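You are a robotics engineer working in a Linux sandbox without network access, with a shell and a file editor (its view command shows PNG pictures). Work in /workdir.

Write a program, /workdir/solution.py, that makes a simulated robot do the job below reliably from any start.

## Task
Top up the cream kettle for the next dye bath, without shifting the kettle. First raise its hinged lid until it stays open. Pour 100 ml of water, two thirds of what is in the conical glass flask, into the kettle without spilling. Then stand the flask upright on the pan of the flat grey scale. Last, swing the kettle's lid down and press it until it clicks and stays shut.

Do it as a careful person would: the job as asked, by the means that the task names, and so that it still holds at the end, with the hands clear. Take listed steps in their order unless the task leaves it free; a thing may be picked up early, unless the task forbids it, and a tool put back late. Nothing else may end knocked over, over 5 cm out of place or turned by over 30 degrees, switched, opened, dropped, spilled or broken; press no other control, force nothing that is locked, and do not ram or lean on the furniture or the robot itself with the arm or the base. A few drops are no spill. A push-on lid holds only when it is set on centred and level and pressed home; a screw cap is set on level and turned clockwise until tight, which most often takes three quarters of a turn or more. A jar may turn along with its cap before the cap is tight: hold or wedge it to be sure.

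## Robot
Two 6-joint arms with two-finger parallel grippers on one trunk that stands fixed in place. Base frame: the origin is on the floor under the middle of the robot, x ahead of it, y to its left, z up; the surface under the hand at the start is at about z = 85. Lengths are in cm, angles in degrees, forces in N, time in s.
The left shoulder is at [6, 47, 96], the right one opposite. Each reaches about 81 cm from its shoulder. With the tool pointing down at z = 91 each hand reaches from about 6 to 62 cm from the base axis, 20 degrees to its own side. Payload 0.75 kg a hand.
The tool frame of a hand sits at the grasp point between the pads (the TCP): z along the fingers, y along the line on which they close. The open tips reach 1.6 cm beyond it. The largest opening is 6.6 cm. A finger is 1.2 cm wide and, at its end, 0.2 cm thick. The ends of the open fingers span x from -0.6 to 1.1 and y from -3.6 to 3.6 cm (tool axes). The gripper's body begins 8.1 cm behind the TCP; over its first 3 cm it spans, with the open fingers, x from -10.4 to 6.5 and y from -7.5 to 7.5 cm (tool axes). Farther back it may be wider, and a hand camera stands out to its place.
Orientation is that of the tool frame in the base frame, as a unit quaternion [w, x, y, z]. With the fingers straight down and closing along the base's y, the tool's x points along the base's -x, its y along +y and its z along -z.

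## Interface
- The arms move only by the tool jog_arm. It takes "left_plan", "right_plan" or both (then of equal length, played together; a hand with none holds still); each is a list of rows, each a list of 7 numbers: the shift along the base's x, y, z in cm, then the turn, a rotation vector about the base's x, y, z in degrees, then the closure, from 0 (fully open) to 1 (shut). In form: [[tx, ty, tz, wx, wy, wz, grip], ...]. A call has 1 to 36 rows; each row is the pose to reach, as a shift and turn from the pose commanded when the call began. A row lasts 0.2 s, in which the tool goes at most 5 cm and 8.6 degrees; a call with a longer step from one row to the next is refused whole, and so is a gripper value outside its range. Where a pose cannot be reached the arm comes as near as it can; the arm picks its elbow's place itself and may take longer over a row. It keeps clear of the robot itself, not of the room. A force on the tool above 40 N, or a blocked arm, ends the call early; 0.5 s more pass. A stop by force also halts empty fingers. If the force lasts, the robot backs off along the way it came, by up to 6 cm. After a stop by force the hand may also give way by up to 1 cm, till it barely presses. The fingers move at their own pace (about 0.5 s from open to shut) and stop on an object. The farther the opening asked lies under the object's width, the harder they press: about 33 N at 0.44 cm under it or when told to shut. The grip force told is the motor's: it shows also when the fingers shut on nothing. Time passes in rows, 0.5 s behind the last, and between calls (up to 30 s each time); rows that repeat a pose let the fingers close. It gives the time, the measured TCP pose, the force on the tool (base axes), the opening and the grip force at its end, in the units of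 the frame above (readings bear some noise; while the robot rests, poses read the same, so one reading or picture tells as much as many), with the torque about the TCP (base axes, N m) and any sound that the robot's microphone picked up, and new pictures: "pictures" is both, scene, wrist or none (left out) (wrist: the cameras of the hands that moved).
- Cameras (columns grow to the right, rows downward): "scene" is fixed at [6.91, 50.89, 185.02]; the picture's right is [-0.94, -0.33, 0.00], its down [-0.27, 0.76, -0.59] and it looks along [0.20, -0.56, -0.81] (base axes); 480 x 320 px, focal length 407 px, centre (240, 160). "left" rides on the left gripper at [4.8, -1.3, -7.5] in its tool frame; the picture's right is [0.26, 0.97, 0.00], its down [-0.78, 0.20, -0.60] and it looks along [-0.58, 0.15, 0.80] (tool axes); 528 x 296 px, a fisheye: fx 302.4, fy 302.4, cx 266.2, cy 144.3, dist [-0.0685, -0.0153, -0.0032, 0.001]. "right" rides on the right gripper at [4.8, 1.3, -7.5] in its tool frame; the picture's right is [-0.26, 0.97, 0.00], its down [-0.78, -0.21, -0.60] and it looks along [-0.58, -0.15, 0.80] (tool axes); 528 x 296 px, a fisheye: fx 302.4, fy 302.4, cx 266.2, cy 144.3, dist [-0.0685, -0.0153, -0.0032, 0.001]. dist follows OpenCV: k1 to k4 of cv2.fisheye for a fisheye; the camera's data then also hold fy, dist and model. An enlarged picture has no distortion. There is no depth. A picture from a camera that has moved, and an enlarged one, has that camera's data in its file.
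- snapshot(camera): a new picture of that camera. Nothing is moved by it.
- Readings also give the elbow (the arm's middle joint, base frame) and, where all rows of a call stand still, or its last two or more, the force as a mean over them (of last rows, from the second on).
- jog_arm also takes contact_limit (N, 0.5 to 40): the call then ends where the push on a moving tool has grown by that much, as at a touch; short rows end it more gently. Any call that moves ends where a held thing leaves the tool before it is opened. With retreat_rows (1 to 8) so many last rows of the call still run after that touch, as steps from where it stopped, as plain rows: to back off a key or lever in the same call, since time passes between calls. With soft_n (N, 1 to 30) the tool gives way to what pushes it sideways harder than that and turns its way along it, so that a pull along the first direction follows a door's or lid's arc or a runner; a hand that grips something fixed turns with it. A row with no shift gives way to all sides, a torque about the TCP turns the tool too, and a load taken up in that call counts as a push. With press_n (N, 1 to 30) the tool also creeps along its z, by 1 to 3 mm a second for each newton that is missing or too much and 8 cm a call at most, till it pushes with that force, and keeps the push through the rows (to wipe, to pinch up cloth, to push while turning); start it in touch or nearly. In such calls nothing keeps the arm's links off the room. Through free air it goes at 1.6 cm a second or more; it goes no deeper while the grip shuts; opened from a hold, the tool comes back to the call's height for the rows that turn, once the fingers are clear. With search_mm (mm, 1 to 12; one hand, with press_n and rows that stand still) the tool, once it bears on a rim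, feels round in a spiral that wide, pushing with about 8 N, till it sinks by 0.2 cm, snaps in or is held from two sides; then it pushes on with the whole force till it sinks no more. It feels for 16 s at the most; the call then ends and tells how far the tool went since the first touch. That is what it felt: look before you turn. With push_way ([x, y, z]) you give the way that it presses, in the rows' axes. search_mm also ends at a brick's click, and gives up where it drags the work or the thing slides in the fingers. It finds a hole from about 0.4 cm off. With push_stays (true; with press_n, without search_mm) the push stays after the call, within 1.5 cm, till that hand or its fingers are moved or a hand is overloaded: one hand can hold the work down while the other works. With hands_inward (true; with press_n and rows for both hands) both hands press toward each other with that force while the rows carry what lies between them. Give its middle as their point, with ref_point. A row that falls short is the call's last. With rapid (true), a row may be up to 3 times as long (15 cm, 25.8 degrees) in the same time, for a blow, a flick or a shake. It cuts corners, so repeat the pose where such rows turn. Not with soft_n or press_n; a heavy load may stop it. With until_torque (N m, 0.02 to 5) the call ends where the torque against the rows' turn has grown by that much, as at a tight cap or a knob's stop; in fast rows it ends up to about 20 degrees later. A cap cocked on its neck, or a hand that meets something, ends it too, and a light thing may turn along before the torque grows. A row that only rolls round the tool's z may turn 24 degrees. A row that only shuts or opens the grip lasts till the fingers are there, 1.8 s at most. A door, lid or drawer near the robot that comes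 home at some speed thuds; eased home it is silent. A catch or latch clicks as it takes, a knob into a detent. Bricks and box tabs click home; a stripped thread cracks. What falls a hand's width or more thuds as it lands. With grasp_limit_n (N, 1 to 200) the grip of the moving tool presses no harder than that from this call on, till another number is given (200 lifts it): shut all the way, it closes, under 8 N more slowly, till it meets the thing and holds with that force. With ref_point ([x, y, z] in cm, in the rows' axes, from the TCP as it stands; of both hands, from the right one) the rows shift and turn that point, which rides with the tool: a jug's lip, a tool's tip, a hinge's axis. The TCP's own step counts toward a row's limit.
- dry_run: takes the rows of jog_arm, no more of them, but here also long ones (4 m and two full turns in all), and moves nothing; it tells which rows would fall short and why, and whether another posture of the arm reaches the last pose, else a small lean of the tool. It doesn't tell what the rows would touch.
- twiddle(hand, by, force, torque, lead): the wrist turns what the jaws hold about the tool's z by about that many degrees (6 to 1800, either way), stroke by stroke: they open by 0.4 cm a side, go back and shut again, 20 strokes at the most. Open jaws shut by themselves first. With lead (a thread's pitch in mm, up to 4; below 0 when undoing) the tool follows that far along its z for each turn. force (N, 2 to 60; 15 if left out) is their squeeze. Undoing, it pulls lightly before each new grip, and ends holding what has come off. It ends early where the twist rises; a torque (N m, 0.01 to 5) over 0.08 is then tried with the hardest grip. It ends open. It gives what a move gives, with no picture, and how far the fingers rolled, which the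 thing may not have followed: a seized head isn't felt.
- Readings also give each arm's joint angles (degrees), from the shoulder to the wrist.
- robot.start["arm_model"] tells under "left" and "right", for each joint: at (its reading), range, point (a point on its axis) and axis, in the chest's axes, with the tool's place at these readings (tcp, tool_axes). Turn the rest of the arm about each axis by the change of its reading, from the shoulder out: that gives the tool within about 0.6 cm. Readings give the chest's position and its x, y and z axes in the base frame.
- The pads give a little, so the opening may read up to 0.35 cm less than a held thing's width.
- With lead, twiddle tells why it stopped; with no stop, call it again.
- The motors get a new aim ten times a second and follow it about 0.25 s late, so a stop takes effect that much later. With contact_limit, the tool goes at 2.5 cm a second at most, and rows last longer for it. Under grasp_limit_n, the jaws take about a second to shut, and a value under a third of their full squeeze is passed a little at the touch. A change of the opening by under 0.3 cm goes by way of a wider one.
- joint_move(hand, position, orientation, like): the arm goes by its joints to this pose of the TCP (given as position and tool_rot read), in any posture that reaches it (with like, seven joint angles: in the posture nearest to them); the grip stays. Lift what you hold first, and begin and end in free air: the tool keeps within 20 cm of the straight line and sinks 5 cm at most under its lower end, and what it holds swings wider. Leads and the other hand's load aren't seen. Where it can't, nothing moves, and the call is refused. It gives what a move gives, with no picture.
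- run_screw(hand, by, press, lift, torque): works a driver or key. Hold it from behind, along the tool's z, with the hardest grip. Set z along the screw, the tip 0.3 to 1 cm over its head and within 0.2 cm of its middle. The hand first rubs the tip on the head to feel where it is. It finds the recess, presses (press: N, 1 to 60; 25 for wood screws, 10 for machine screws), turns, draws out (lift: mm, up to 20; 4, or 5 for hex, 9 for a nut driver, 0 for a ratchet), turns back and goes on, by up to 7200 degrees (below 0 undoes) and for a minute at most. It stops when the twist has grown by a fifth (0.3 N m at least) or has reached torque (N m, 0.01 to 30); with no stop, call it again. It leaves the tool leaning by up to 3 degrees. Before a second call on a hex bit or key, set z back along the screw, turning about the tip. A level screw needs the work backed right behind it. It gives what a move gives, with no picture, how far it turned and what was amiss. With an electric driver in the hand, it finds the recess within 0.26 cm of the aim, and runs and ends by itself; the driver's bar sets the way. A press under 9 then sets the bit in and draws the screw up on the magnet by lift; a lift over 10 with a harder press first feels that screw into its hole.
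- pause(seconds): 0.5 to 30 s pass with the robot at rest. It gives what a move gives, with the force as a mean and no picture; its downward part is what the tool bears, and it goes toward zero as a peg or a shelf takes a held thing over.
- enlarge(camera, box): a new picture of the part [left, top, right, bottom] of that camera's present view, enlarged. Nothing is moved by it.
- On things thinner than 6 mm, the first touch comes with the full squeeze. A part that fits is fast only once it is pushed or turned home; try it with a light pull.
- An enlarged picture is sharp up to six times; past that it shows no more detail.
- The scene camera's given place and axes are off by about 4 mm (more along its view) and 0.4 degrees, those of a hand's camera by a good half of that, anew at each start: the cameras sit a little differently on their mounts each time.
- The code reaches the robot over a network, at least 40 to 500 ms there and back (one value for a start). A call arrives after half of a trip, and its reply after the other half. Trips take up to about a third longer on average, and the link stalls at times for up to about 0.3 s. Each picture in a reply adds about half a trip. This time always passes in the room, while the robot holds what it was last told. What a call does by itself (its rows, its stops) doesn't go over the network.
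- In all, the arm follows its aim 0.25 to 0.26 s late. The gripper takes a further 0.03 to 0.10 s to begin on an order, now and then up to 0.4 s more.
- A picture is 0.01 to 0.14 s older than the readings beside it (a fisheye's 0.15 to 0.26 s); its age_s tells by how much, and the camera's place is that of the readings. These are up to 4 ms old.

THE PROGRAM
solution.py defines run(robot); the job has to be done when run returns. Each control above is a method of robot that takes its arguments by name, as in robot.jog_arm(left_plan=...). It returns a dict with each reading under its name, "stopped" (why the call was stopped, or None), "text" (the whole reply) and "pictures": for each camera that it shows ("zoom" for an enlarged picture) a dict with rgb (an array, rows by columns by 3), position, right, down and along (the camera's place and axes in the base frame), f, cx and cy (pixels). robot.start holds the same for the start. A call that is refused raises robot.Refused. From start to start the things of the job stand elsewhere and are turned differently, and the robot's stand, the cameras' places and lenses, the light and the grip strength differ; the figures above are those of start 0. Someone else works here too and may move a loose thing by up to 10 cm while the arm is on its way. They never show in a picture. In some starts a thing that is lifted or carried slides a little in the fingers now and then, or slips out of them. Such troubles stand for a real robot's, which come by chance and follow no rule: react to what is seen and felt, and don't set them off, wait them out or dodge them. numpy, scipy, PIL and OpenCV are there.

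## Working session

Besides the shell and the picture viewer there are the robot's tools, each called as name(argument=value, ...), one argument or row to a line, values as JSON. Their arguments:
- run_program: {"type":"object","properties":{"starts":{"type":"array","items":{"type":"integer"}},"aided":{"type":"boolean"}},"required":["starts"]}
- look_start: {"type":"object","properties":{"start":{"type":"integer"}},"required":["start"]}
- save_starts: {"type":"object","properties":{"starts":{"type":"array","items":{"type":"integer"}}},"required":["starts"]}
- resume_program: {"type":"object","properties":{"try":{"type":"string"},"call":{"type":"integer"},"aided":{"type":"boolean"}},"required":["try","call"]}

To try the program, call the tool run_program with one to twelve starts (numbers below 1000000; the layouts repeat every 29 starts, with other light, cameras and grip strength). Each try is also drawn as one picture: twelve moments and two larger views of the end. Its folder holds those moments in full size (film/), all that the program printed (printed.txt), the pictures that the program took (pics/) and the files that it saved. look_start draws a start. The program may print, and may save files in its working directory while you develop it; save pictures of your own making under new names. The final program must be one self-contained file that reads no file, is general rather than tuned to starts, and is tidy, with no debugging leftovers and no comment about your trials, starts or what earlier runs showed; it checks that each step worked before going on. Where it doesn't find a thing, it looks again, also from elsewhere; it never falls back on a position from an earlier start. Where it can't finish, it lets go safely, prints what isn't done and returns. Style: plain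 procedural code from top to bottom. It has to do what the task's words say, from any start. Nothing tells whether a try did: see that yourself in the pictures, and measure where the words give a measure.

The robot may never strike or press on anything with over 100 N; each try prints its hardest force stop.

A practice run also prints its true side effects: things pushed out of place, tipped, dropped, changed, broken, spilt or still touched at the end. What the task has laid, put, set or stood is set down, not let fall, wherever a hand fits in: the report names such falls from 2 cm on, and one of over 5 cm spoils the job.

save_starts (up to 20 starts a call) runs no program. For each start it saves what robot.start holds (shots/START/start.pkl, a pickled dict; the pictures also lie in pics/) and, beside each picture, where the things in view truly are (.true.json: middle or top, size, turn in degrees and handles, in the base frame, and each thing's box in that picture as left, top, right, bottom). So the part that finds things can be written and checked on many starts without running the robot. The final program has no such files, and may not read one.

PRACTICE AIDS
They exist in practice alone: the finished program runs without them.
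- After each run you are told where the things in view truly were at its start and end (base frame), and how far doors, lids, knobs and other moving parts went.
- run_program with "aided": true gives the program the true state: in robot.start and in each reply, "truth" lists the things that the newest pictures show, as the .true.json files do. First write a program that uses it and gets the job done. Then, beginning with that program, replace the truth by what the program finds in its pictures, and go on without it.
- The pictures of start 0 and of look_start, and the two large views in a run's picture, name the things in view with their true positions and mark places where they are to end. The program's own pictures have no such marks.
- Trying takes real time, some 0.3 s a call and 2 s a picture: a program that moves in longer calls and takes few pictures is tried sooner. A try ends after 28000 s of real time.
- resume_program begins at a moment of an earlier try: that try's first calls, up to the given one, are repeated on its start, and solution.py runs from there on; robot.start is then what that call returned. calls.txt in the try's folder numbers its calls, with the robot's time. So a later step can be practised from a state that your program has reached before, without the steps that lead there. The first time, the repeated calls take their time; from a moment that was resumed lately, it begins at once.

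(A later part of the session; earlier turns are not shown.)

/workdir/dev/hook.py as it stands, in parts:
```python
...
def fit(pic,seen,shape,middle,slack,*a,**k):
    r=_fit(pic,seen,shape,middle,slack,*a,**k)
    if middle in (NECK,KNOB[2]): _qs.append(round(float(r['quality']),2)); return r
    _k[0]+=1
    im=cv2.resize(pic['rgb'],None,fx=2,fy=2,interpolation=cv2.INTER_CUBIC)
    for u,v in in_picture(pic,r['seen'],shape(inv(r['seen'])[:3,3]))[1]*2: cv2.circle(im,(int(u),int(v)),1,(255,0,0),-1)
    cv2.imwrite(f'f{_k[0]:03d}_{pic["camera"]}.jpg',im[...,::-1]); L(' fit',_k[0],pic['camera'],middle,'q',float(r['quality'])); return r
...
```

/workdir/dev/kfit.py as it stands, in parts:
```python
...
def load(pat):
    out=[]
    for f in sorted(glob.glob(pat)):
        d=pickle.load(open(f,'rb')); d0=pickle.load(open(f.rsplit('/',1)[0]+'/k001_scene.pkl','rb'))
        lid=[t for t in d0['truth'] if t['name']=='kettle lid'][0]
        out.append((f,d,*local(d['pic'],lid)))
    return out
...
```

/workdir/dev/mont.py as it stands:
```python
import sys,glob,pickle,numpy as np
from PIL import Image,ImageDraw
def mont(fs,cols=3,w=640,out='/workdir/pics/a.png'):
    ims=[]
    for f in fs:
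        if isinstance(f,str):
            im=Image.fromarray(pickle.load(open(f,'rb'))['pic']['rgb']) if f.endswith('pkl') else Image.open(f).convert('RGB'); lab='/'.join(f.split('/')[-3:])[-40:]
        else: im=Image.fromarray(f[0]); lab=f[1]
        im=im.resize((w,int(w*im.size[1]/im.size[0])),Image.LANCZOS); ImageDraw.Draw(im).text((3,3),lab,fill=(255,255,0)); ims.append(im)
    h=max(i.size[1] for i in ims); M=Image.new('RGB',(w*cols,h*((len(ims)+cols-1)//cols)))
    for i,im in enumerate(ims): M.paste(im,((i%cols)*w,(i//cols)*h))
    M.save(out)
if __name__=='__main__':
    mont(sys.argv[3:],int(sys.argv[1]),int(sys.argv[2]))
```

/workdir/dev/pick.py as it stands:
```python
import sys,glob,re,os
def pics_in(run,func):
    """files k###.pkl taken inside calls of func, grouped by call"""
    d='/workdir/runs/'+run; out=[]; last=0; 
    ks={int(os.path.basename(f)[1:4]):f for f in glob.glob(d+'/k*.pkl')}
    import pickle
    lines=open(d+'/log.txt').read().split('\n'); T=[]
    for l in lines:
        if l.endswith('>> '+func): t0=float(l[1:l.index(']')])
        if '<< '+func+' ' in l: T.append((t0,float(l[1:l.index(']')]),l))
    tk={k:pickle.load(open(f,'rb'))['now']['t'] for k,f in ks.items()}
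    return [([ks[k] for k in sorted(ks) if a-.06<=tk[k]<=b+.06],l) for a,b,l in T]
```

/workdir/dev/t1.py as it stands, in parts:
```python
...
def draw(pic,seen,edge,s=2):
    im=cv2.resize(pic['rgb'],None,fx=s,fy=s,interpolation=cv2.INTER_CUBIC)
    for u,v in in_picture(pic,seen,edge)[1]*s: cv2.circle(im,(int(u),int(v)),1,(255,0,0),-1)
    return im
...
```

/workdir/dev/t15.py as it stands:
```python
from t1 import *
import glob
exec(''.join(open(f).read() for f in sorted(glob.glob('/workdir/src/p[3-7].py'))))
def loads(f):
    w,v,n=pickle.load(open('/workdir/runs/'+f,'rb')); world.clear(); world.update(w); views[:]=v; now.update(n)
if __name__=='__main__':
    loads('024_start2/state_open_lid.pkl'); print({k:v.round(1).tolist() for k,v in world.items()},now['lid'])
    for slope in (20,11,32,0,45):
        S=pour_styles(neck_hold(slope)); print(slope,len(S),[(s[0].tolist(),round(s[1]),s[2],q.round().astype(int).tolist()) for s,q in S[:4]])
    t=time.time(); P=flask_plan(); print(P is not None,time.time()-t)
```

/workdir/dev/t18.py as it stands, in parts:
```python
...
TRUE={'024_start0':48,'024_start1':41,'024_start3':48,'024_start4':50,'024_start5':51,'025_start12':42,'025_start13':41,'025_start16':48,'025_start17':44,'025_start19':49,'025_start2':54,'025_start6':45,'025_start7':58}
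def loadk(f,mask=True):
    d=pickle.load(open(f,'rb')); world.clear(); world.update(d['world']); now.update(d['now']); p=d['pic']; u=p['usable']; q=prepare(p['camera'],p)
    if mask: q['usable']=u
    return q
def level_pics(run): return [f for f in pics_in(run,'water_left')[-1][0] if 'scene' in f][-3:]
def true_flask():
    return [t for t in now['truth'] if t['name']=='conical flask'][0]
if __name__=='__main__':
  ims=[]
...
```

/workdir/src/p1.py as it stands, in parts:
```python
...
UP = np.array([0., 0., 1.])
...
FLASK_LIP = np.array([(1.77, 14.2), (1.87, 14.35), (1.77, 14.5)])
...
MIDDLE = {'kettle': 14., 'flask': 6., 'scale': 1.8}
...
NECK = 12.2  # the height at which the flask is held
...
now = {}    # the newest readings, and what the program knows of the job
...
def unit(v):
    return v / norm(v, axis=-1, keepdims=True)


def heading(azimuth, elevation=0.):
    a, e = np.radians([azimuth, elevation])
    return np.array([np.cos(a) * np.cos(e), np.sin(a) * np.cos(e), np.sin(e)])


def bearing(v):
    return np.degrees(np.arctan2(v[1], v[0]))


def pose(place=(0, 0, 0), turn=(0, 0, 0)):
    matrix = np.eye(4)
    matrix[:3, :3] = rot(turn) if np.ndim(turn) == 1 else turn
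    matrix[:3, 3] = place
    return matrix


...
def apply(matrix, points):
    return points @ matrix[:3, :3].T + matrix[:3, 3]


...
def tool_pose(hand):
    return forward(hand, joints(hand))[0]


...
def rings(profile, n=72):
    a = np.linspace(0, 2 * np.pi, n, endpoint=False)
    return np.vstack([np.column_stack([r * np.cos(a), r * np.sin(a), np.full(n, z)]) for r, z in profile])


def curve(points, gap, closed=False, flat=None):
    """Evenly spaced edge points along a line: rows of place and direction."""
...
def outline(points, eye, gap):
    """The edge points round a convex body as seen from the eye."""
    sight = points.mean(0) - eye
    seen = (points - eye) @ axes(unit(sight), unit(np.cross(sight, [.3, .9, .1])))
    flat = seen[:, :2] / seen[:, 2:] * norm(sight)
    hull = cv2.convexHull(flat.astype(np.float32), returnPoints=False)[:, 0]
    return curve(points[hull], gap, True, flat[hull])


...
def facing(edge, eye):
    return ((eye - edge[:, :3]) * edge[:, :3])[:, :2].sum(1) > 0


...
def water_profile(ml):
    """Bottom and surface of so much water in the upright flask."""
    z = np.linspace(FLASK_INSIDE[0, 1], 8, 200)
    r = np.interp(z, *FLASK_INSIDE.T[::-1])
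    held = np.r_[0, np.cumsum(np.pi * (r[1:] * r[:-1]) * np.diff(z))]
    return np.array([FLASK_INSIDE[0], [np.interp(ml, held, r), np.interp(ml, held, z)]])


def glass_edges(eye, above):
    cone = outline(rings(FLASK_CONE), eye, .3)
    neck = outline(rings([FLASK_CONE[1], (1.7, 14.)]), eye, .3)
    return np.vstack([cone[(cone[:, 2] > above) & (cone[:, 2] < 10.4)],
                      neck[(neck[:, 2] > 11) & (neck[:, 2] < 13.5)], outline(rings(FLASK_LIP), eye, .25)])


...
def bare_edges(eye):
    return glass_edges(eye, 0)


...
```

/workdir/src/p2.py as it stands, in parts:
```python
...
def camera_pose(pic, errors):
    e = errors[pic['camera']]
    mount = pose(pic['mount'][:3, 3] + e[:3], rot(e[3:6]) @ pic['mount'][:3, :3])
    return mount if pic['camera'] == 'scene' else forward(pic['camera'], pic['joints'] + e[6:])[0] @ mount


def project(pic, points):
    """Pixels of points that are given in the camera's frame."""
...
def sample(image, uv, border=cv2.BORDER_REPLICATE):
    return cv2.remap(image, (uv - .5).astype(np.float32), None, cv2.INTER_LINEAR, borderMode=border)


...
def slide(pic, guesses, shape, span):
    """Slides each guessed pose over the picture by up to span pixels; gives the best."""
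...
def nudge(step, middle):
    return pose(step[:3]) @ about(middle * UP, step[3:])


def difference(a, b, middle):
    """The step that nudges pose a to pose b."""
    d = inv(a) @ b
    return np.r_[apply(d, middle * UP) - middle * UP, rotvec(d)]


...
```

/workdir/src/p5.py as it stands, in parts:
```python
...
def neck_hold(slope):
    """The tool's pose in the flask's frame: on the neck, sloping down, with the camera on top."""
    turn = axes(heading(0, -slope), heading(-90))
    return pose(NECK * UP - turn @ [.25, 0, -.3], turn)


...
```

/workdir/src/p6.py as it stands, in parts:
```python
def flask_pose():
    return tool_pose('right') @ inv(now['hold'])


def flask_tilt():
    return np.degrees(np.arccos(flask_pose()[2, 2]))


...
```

View /workdir/pics/a.png

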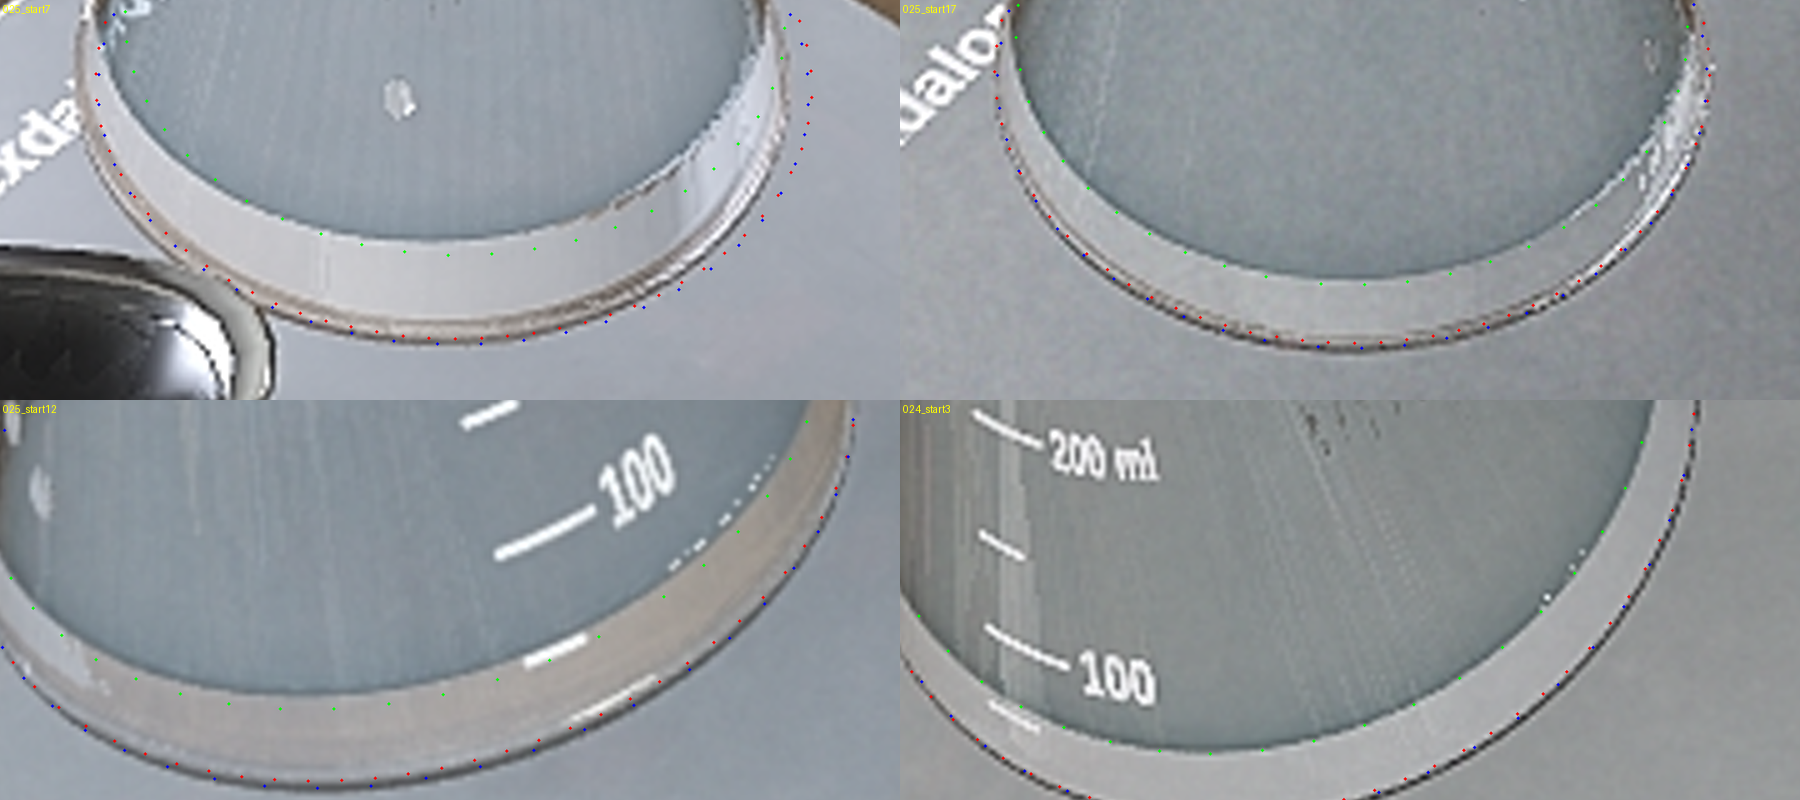

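```bash
cd /workdir/dev && cat > t19.py <<'E'
from t18 import *
def level_edges(eye, ml):
    water = water_profile(ml)
    return np.vstack([curve(rings(water[1:]), .15, True), glass_edges(eye, water[1, 1] + .5)])
def gauge(pic, dbg=None):
    reckoned = inv(camera_pose(pic, world)) @ flask_pose()
    def fitted(seen, ml):
        return fit(pic, seen, lambda eye: level_edges(eye, ml), MIDDLE['flask'], [.5, .5, .5, 1.5, 1.5, .01])
    fits = {ml: fitted(slide(pic, [reckoned], lambda eye: level_edges(eye, ml), 30), ml) for ml in (50, 75, 110, 150)}
    ml = max(fits, key=lambda ml: fits[ml]['quality']); found=fits[ml]; hist=[ml]
    for _ in range(3):
        surface = water_profile(ml)[1]
        flask = camera_pose(pic, world) @ found['seen']
        level = inv(camera_pose(pic, world)) @ pose(apply(flask, surface[1] * UP))
        ring = fit(pic, level, lambda eye: curve(rings([(surface[0], 0)]), .15, True), 0, [.3, .3, .3, .01, .01, .01], (5, 3, 2.5))
        seen = pose(ring['seen'][:3, 3], found['seen'][:3, :3])
        eye = inv(seen)[:3, 3]
        foot = np.array([FOOT[0] * heading(bearing(eye) + a) for a in range(-50, 51)])
        depths = np.arange(0, 5, .02)
        uv = project(pic, apply(seen, foot - depths[:, None, None] * UP))
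        shade = np.median(sample(pic['layers'][..., 0], uv), axis=1)
        k=12
        dark = np.minimum(shade[:-2*k], shade[2*k:]) - shade[k:-k]
        depth = depths[k:-k][dark.argmax()]
        M=np.arange(10,200.); ml = np.interp(depth + FOOT[1], [water_profile(m)[1, 1] for m in M], M); hist.append(round(ml))
        found = fitted(pose(apply(seen, -water_profile(ml)[1,1] * UP), seen[:3,:3]), ml)
    tilt=np.degrees(np.arccos((camera_pose(pic, world) @ found['seen'])[2,2]))
    return hist, round(found['quality'],2), round(ring['quality'],2), round(dark.max(),2), round(tilt,1)
FOOT=(4.2,.25)
if __name__=='__main__':
  for run in TRUE:
    out=[]
    for f in level_pics(run):
        pic=loadk(f,False); out.append(gauge(pic))
    el=np.degrees(np.arcsin(unit(camera_pose(pic,world)[:3,3]-flask_pose()[:3,3])[2]))
    print(run,TRUE[run],'tilt',true_flask()['tilt'],'el',round(el),[o[0][-1]-TRUE[run] for o in out],str(out[-1]).replace('np.float64','').replace('np.float32',''))
E
python3 t19.py
```

```text
024_start0 48 tilt 2 el 52 [3, 4, 3] ([50, 51, 51, 51], (0.54), (0.49), (0.22), (2.6))
024_start1 41 tilt 1 el 44 [1, 2, 1] ([50, 40, 43, 42], (0.52), (0.53), (0.28), (1.2))
024_start3 48 tilt 0 el 61 [-3, -3, -4] ([50, 43, 48, 44], (0.54), (0.54), (0.29), (0.9))
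024_start4 50 tilt 4 el 51 [-8, -8, -8] ([50, 39, 47, 42], (0.49), (0.44), (0.25), (2.3))
024_start5 51 tilt 1 el 49 [2, 2, 2] ([50, 53, 52, 53], (0.57), (0.47), (0.48), (1.5))
025_start12 42 tilt 1 el 43 [3, 3, 3] ([50, 43, 46, 45], (0.52), (0.48), (0.32), (0.7))
025_start13 41 tilt 1 el 49 [3, 0, 0] ([75, 33, 46, 41], (0.5), (0.43), (0.26), (1.7))
025_start16 48 tilt 0 el 60 [-3, -3, -3] ([50, 46, 47, 45], (0.55), (0.56), (0.35), (1.4))
025_start17 44 tilt 0 el 50 [2, 2, 2] ([50, 42, 47, 46], (0.57), (0.51), (0.25), (1.6))
025_start19 49 tilt 3 el 48 [-1, -1, -1] ([75, 42, 55, 48], (0.45), (0.47), (0.26), (3.3))
025_start2 54 tilt 3 el 65 [11, 94, 38] ([50, 137, 140, 92], (0.28), (0.28), (0.0), (3.1))
025_start6 45 tilt 1 el 52 [0, 1, 0] ([50, 43, 47, 45], (0.54), (0.44), (0.28), (2.1))
025_start7 58 tilt 3 el 45 [3, 2, 2] ([50, 65, 58, 60], (0.52), (0.54), (0.18), (2.9))
```

```bash
cd /workdir/dev && cat > t19.py <<'E'
from t18 import *
def level_edges(eye, ml):
    water = water_profile(ml)
    return np.vstack([curve(rings(water[1:]), .15, True), glass_edges(eye, water[1, 1] + .5)])
def gauge(pic):
    camera = camera_pose(pic, world)
    def fitted(ml):
        def shape(eye): return level_edges(eye, ml)
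        return ml, fit(pic, slide(pic, [inv(camera) @ flask_pose()], shape, 30), shape, MIDDLE['flask'], [.5, .5, .5, 1.5, 1.5, .01])
    ml, found = max(map(fitted, (50, 75, 110, 150)), key=lambda pair: pair[1]['quality']); hist=[ml]
    for _ in range(3):
        r, level = water_profile(ml)[1]
        front = np.array([heading(bearing(inv(found['seen'])[:3, 3]) + a) for a in range(-35, 36)])
        depths = np.arange(-.8, level + 1.2, .02)
        wall = front * (r + .275 * depths[:, None, None]) + (level - depths[:, None, None]) * UP
        shade = np.median(sample(pic['layers'][..., 0], project(pic, apply(found['seen'], wall))), axis=1)
        rise = np.roll(shade, -5) - np.roll(shade, 5)
        dip = np.minimum(np.roll(shade, -9), np.roll(shade, 9)) - shade
        top = depths[(rise * (abs(depths) < .3)).argmax()]
        foot = depths[(dip * (depths > top + .4) * (depths < level + 1)).argmax()]
        lean = r * (camera @ found['seen'])[2, :3] @ front[35]
        M=np.arange(10,200.); ml = np.interp(foot - top + lean + FOOT, [water_profile(m)[1, 1] for m in M], M); hist.append(round(ml))
        found = fitted(ml)[1]
    tilt=np.degrees(np.arccos((camera @ found['seen'])[2,2]))
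    return hist, round(found['quality'],2), round(top,2), round(rise.max(),2),round(dip[10:-10].max(),2), round(tilt,1), round(lean,2)
FOOT=.2
if __name__=='__main__':
  for run in TRUE:
   for mode in (0,1):
    out=[]
    for f in level_pics(run):
        pic=loadk(f,True)
        if mode:
            at=apply(inv(camera_pose(pic,world))@flask_pose(),14.4*UP); cv2.circle(pic['usable'],project(pic,at).astype(int).tolist(),int(3.2*pic['f']/at[2]),1,-1); pic['usable'][:3]=0
        out.append(gauge(pic))
    print(run,mode,TRUE[run],'tilt',true_flask()['tilt'],[o[0][-1]-TRUE[run] for o in out],str(out[-1]).replace('np.float64','').replace('np.float32',''))
E
python3 t19.py
```

```text
024_start0 0 48 tilt 2 [3, 4, 4] ([50, 52, 50, 52], (0.51), (-0.02), (0.27), (0.23), (2.6), (0.03))
024_start0 1 48 tilt 2 [3, 4, 4] ([50, 52, 52, 52], (0.54), (-0.02), (0.27), (0.22), (2.5), (0.03))
024_start1 0 41 tilt 1 [3, 3, 4] ([50, 44, 44, 45], (0.54), (0.02), (0.32), (0.26), (1.2), (0.08))
024_start1 1 41 tilt 1 [2, 1, 2] ([50, 43, 43, 43], (0.54), (0.0), (0.32), (0.29), (1.1), (0.06))
024_start3 0 48 tilt 0 [-4, -3, -2] ([50, 46, 45, 46], (0.57), (0.0), (0.39), (0.34), (0.5), (-0.04))
024_start3 1 48 tilt 0 [-3, -3, -3] ([50, 46, 45, 45], (0.56), (0.0), (0.38), (0.34), (0.6), (-0.04))
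024_start4 0 50 tilt 4 [-34, -15, -11] ([50, 44, 71, 39], (0.47), (0.0), (0.36), (0.31), (1.1), (-0.06))
024_start4 1 50 tilt 4 [-29, -15, -13] ([50, 44, 76, 37], (0.43), (0.0), (0.37), (0.31), (1.0), (-0.09))
024_start5 0 51 tilt 1 [1, 1, 1] ([75, 56, 51, 52], (0.57), (0.02), (0.49), (0.49), (1.3), (0.07))
024_start5 1 51 tilt 1 [1, 0, 0] ([50, 51, 51, 51], (0.56), (0.02), (0.49), (0.5), (1.3), (0.07))
025_start12 0 42 tilt 1 [2, 2, 2] ([50, 44, 44, 44], (0.52), (0.02), (0.34), (0.34), (0.9), (0.03))
025_start12 1 42 tilt 1 [2, 3, 2] ([50, 44, 44, 44], (0.51), (0.02), (0.34), (0.34), (0.7), (0.03))
025_start13 0 41 tilt 1 [0, 0, 1] ([50, 42, 42, 42], (0.49), (0.0), (0.35), (0.28), (1.7), (0.0))
025_start13 1 41 tilt 1 [-1, -2, -1] ([50, 43, 40, 40], (0.5), (0.0), (0.35), (0.28), (1.6), (-0.04))
025_start16 0 48 tilt 0 [-1, -1, -1] ([50, 47, 47, 47], (0.57), (0.0), (0.39), (0.38), (0.7), (-0.01))
025_start16 1 48 tilt 0 [-1, -1, -1] ([50, 47, 47, 47], (0.55), (0.0), (0.4), (0.38), (0.2), (-0.02))
025_start17 0 44 tilt 0 [2, 3, 2] ([50, 45, 46, 46], (0.57), (0.0), (0.3), (0.29), (1.7), (0.07))
025_start17 1 44 tilt 0 [0, 2, 0] ([50, 45, 44, 44], (0.56), (0.0), (0.28), (0.27), (0.8), (0.04))
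025_start19 0 49 tilt 3 [2, 3, 4] ([50, 53, 53, 53], (0.44), (0.0), (0.33), (0.27), (1.5), (0.07))
025_start19 1 49 tilt 3 [4, 1, 3] ([75, 51, 51, 52], (0.4), (-0.02), (0.32), (0.28), (1.4), (0.04))
025_start2 0 54 tilt 3 [-3, -4, -4] ([50, 50, 50, 50], (0.56), (0.0), (0.3), (0.3), (0.3), (-0.0))
025_start2 1 54 tilt 3 [-3, -4, -3] ([50, 51, 51, 51], (0.45), (0.0), (0.3), (0.3), (0.9), (0.0))
025_start6 0 45 tilt 1 [2, 2, 1] ([50, 46, 46, 46], (0.54), (0.0), (0.33), (0.29), (1.6), (0.11))
025_start6 1 45 tilt 1 [1, 2, 1] ([50, 46, 46, 46], (0.53), (0.0), (0.33), (0.29), (1.6), (0.11))
025_start7 0 58 tilt 3 [2, 2, 1] ([50, 60, 59, 59], (0.55), (0.0), (0.3), (0.21), (2.5), (0.01))
025_start7 1 58 tilt 3 [1, 2, 2] ([50, 60, 60, 60], (0.52), (0.0), (0.31), (0.21), (2.1), (0.01))
```

```bash
cd /workdir/dev && cat > t20.py <<'E'
from t18 import *
ims=[]
for run,ks in (('024_start4',(0,2,5,7)),('025_start17',(0,2))):
  P=pics_in(run,'check_hold')
  for k in ks:
    f=[f for f in P[k][0] if 'right' in f][0]
    pic=loadk(f); seen=inv(camera_pose(pic,world))@flask_pose(); ims.append((draw(pic,seen,bare_edges(inv(seen)[:3,3]),3)[:,200:1300].copy(),f'{run} {k}'))
mont(ims,3,620)
E
python3 t20.py
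```

```text
(no output)
```

View /workdir/pics/a.png

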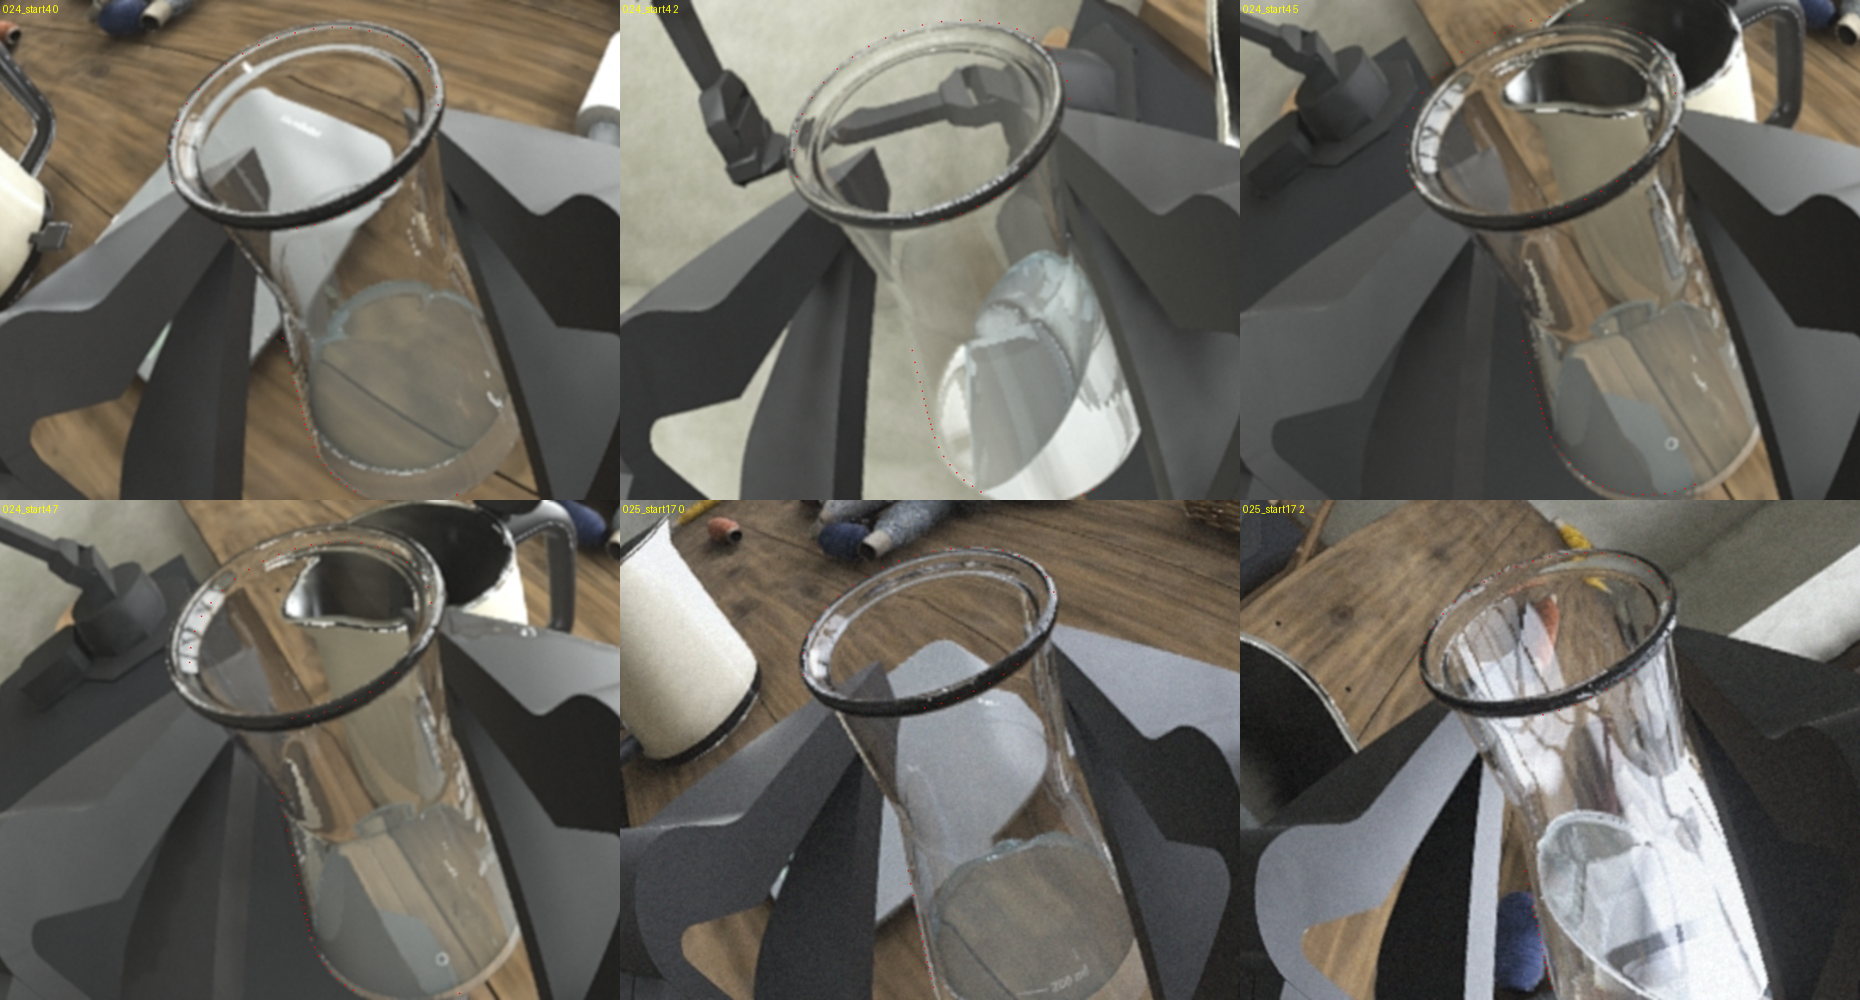

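```bash
cd /workdir/dev && cat > t21.py <<'E'
from t18 import *
Rs=np.arange(1.2,2.0,.02); acc={}
files=[]
for run in TRUE:
  P=pics_in(run,'check_hold')
  for k,(fs,l) in enumerate(P): files.append((run,k,[f for f in fs if 'right' in f][0]))
pickle.dump(files,open('/tmp/holds.pkl','wb'))
for run,k,f in files:
    if k>1: continue
    pic=loadk(f); seen=inv(camera_pose(pic,world))@flask_pose()
    r=fit(pic,seen,bare_edges,NECK,[.3,.1,.3,.3,3,.01],(8,5,3)); seen=r['seen']; eye=inv(seen)[:3,3]
    for name,a0 in (('near',0),('side',90),('side',-90),('far',180)):
        d=np.array([heading(bearing(eye)+a0+a) for a in range(-25,26,2)])
        uv=project(pic,apply(seen,d*Rs[:,None,None]+14.45*UP)); sh=sample(pic['layers'][...,0],uv)
        acc.setdefault(name,[]).append(abs(np.gradient(sh,axis=0)).mean(1)/norm(uv[1]-uv[0],axis=1).mean())
print(Rs[::2].round(2))
for n,v in acc.items(): print(n,(np.mean(v,0)*100).round().astype(int)[::2])
E
python3 t21.py
```

```text
[1.2  1.24 1.28 1.32 1.36 1.4  1.44 1.48 1.52 1.56 1.6  1.64 1.68 1.72
 1.76 1.8  1.84 1.88 1.92 1.96]
near [ 2  2  2  2  3  3  3  3  4  4  3  4  7 13 17 12  9  9 12 17]
side [ 3  4  4  4  5  6  7  7  7  8  7  7  6  7  9 13 13 13 11  7]
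far [ 9  8  7  7  8  8  7  7  6  7  7  7  8  8  7 10 11 10  7  7]
```

```bash
cd /workdir/dev && cat > t22.py <<'E'
from t18 import *
def held_edges(eye):
    brim = curve(rings([(1.76, 14.45)]), .08, True)
    lip=outline(rings(FLASK_LIP), eye, .1)
    return np.vstack([glass_edges(eye, 0), brim[facing(brim, eye)], lip[facing(lip,eye)]])
def chk(pic,hold,shape):
    seen = inv(camera_pose(pic, world)) @ tool_pose('right')@inv(hold)
    steps = itertools.product((0, -.4, .4), [0], (0, .4, -.4, -.8, -1.2), [0], [0], [0])
    fits = [fit(pic, seen @ nudge(step, NECK), shape, NECK, [.3, .1, .3, .3, 3, .01], (8, 5, 3)) for step in np.array(list(steps))]
    best = max(fits, key=lambda found: found['quality']* (1.1 if found is fits[0] else 1))
    return inv(nudge(difference(seen, best['seen'], NECK) * [1, 0, 1, 0, 1, 0], NECK)) @ hold,best['quality']
files=pickle.load(open('/tmp/holds.pkl','rb')); E={}
for run,k,f in files[int(sys.argv[1])::2]:
    pic=loadk(f); slope=20 if np.degrees(np.arcsin(-now['hold'][2,2]))>15 else 11; nominal=neck_hold(slope)
    for name,shape in (('old',bare_edges),('new',held_edges)):
      for slip in ((0,0,0),(.2,.8,4)):
        h,q=chk(pic,inv(nudge(np.array([slip[0],0,slip[1],0,slip[2],0]),NECK))@nominal,shape)
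        d=difference(inv(nominal),inv(h),NECK)[[0,2,4]]; E.setdefault((name,slip,flask_tilt()>30),[]).append([*d,q])
for k,v in E.items():
    v=np.array(v); print(k,len(v),'med',np.median(v,0).round(2),'sd',v.std(0).round(2),'bad',((abs(v[:,:2])>.55).any(1)|(abs(v[:,2])>3)).sum(),'minq',v[:,3].min().round(2))
E
(python3 t22.py 0 > /tmp/a0.txt & python3 t22.py 1 > /tmp/a1.txt; wait); cat /tmp/a0.txt /tmp/a1.txt | sed 's/np\.//' | sort
```

```text
('new', (0, 0, 0), False_) 37 med [-0.05  0.1  -0.17  0.6 ] sd [0.15 0.25 0.86 0.09] bad 3 minq 0.34
('new', (0, 0, 0), False_) 39 med [-0.11  0.14 -0.26  0.59] sd [0.19 0.29 1.15 0.06] bad 4 minq 0.44
('new', (0, 0, 0), True_) 10 med [0.19 0.04 0.87 0.49] sd [0.3  0.3  1.29 0.07] bad 3 minq 0.43
('new', (0, 0, 0), True_) 11 med [-0.03 -0.04 -0.01  0.44] sd [0.21 0.3  1.38 0.06] bad 2 minq 0.42
('new', (0.2, 0.8, 4), False_) 37 med [-0.08  0.04  1.59  0.58] sd [0.21 0.32 1.8  0.08] bad 12 minq 0.37
('new', (0.2, 0.8, 4), False_) 39 med [-0.07 -0.05  2.1   0.53] sd [0.25 0.29 1.65 0.08] bad 18 minq 0.41
('new', (0.2, 0.8, 4), True_) 10 med [ 0.19 -0.05  3.52  0.49] sd [0.29 0.5  2.03 0.09] bad 7 minq 0.34
('new', (0.2, 0.8, 4), True_) 11 med [ 0.03 -0.4   1.47  0.45] sd [0.2  0.26 1.16 0.04] bad 1 minq 0.39
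('old', (0, 0, 0), False_) 37 med [-0.    0.06 -0.11  0.57] sd [0.2  0.26 0.92 0.09] bad 2 minq 0.34
('old', (0, 0, 0), False_) 39 med [-0.05  0.04 -0.18  0.55] sd [0.22 0.23 1.02 0.06] bad 1 minq 0.42
('old', (0, 0, 0), True_) 10 med [0.12 0.1  0.62 0.47] sd [0.19 0.32 0.92 0.07] bad 1 minq 0.35
('old', (0, 0, 0), True_) 11 med [-0.01  0.04  0.05  0.43] sd [0.22 0.35 0.41 0.06] bad 1 minq 0.34
('old', (0.2, 0.8, 4), False_) 37 med [0.09 0.02 1.72 0.57] sd [0.24 0.29 1.17 0.09] bad 7 minq 0.31
('old', (0.2, 0.8, 4), False_) 39 med [ 0.11 -0.04  2.32  0.52] sd [0.24 0.31 1.38 0.07] bad 16 minq 0.39
('old', (0.2, 0.8, 4), True_) 10 med [0.16 0.05 2.36 0.48] sd [0.24 0.13 1.5  0.09] bad 3 minq 0.32
('old', (0.2, 0.8, 4), True_) 11 med [ 0.23 -0.3   2.27  0.42] sd [0.24 0.28 1.75 0.05] bad 3 minq 0.3
```

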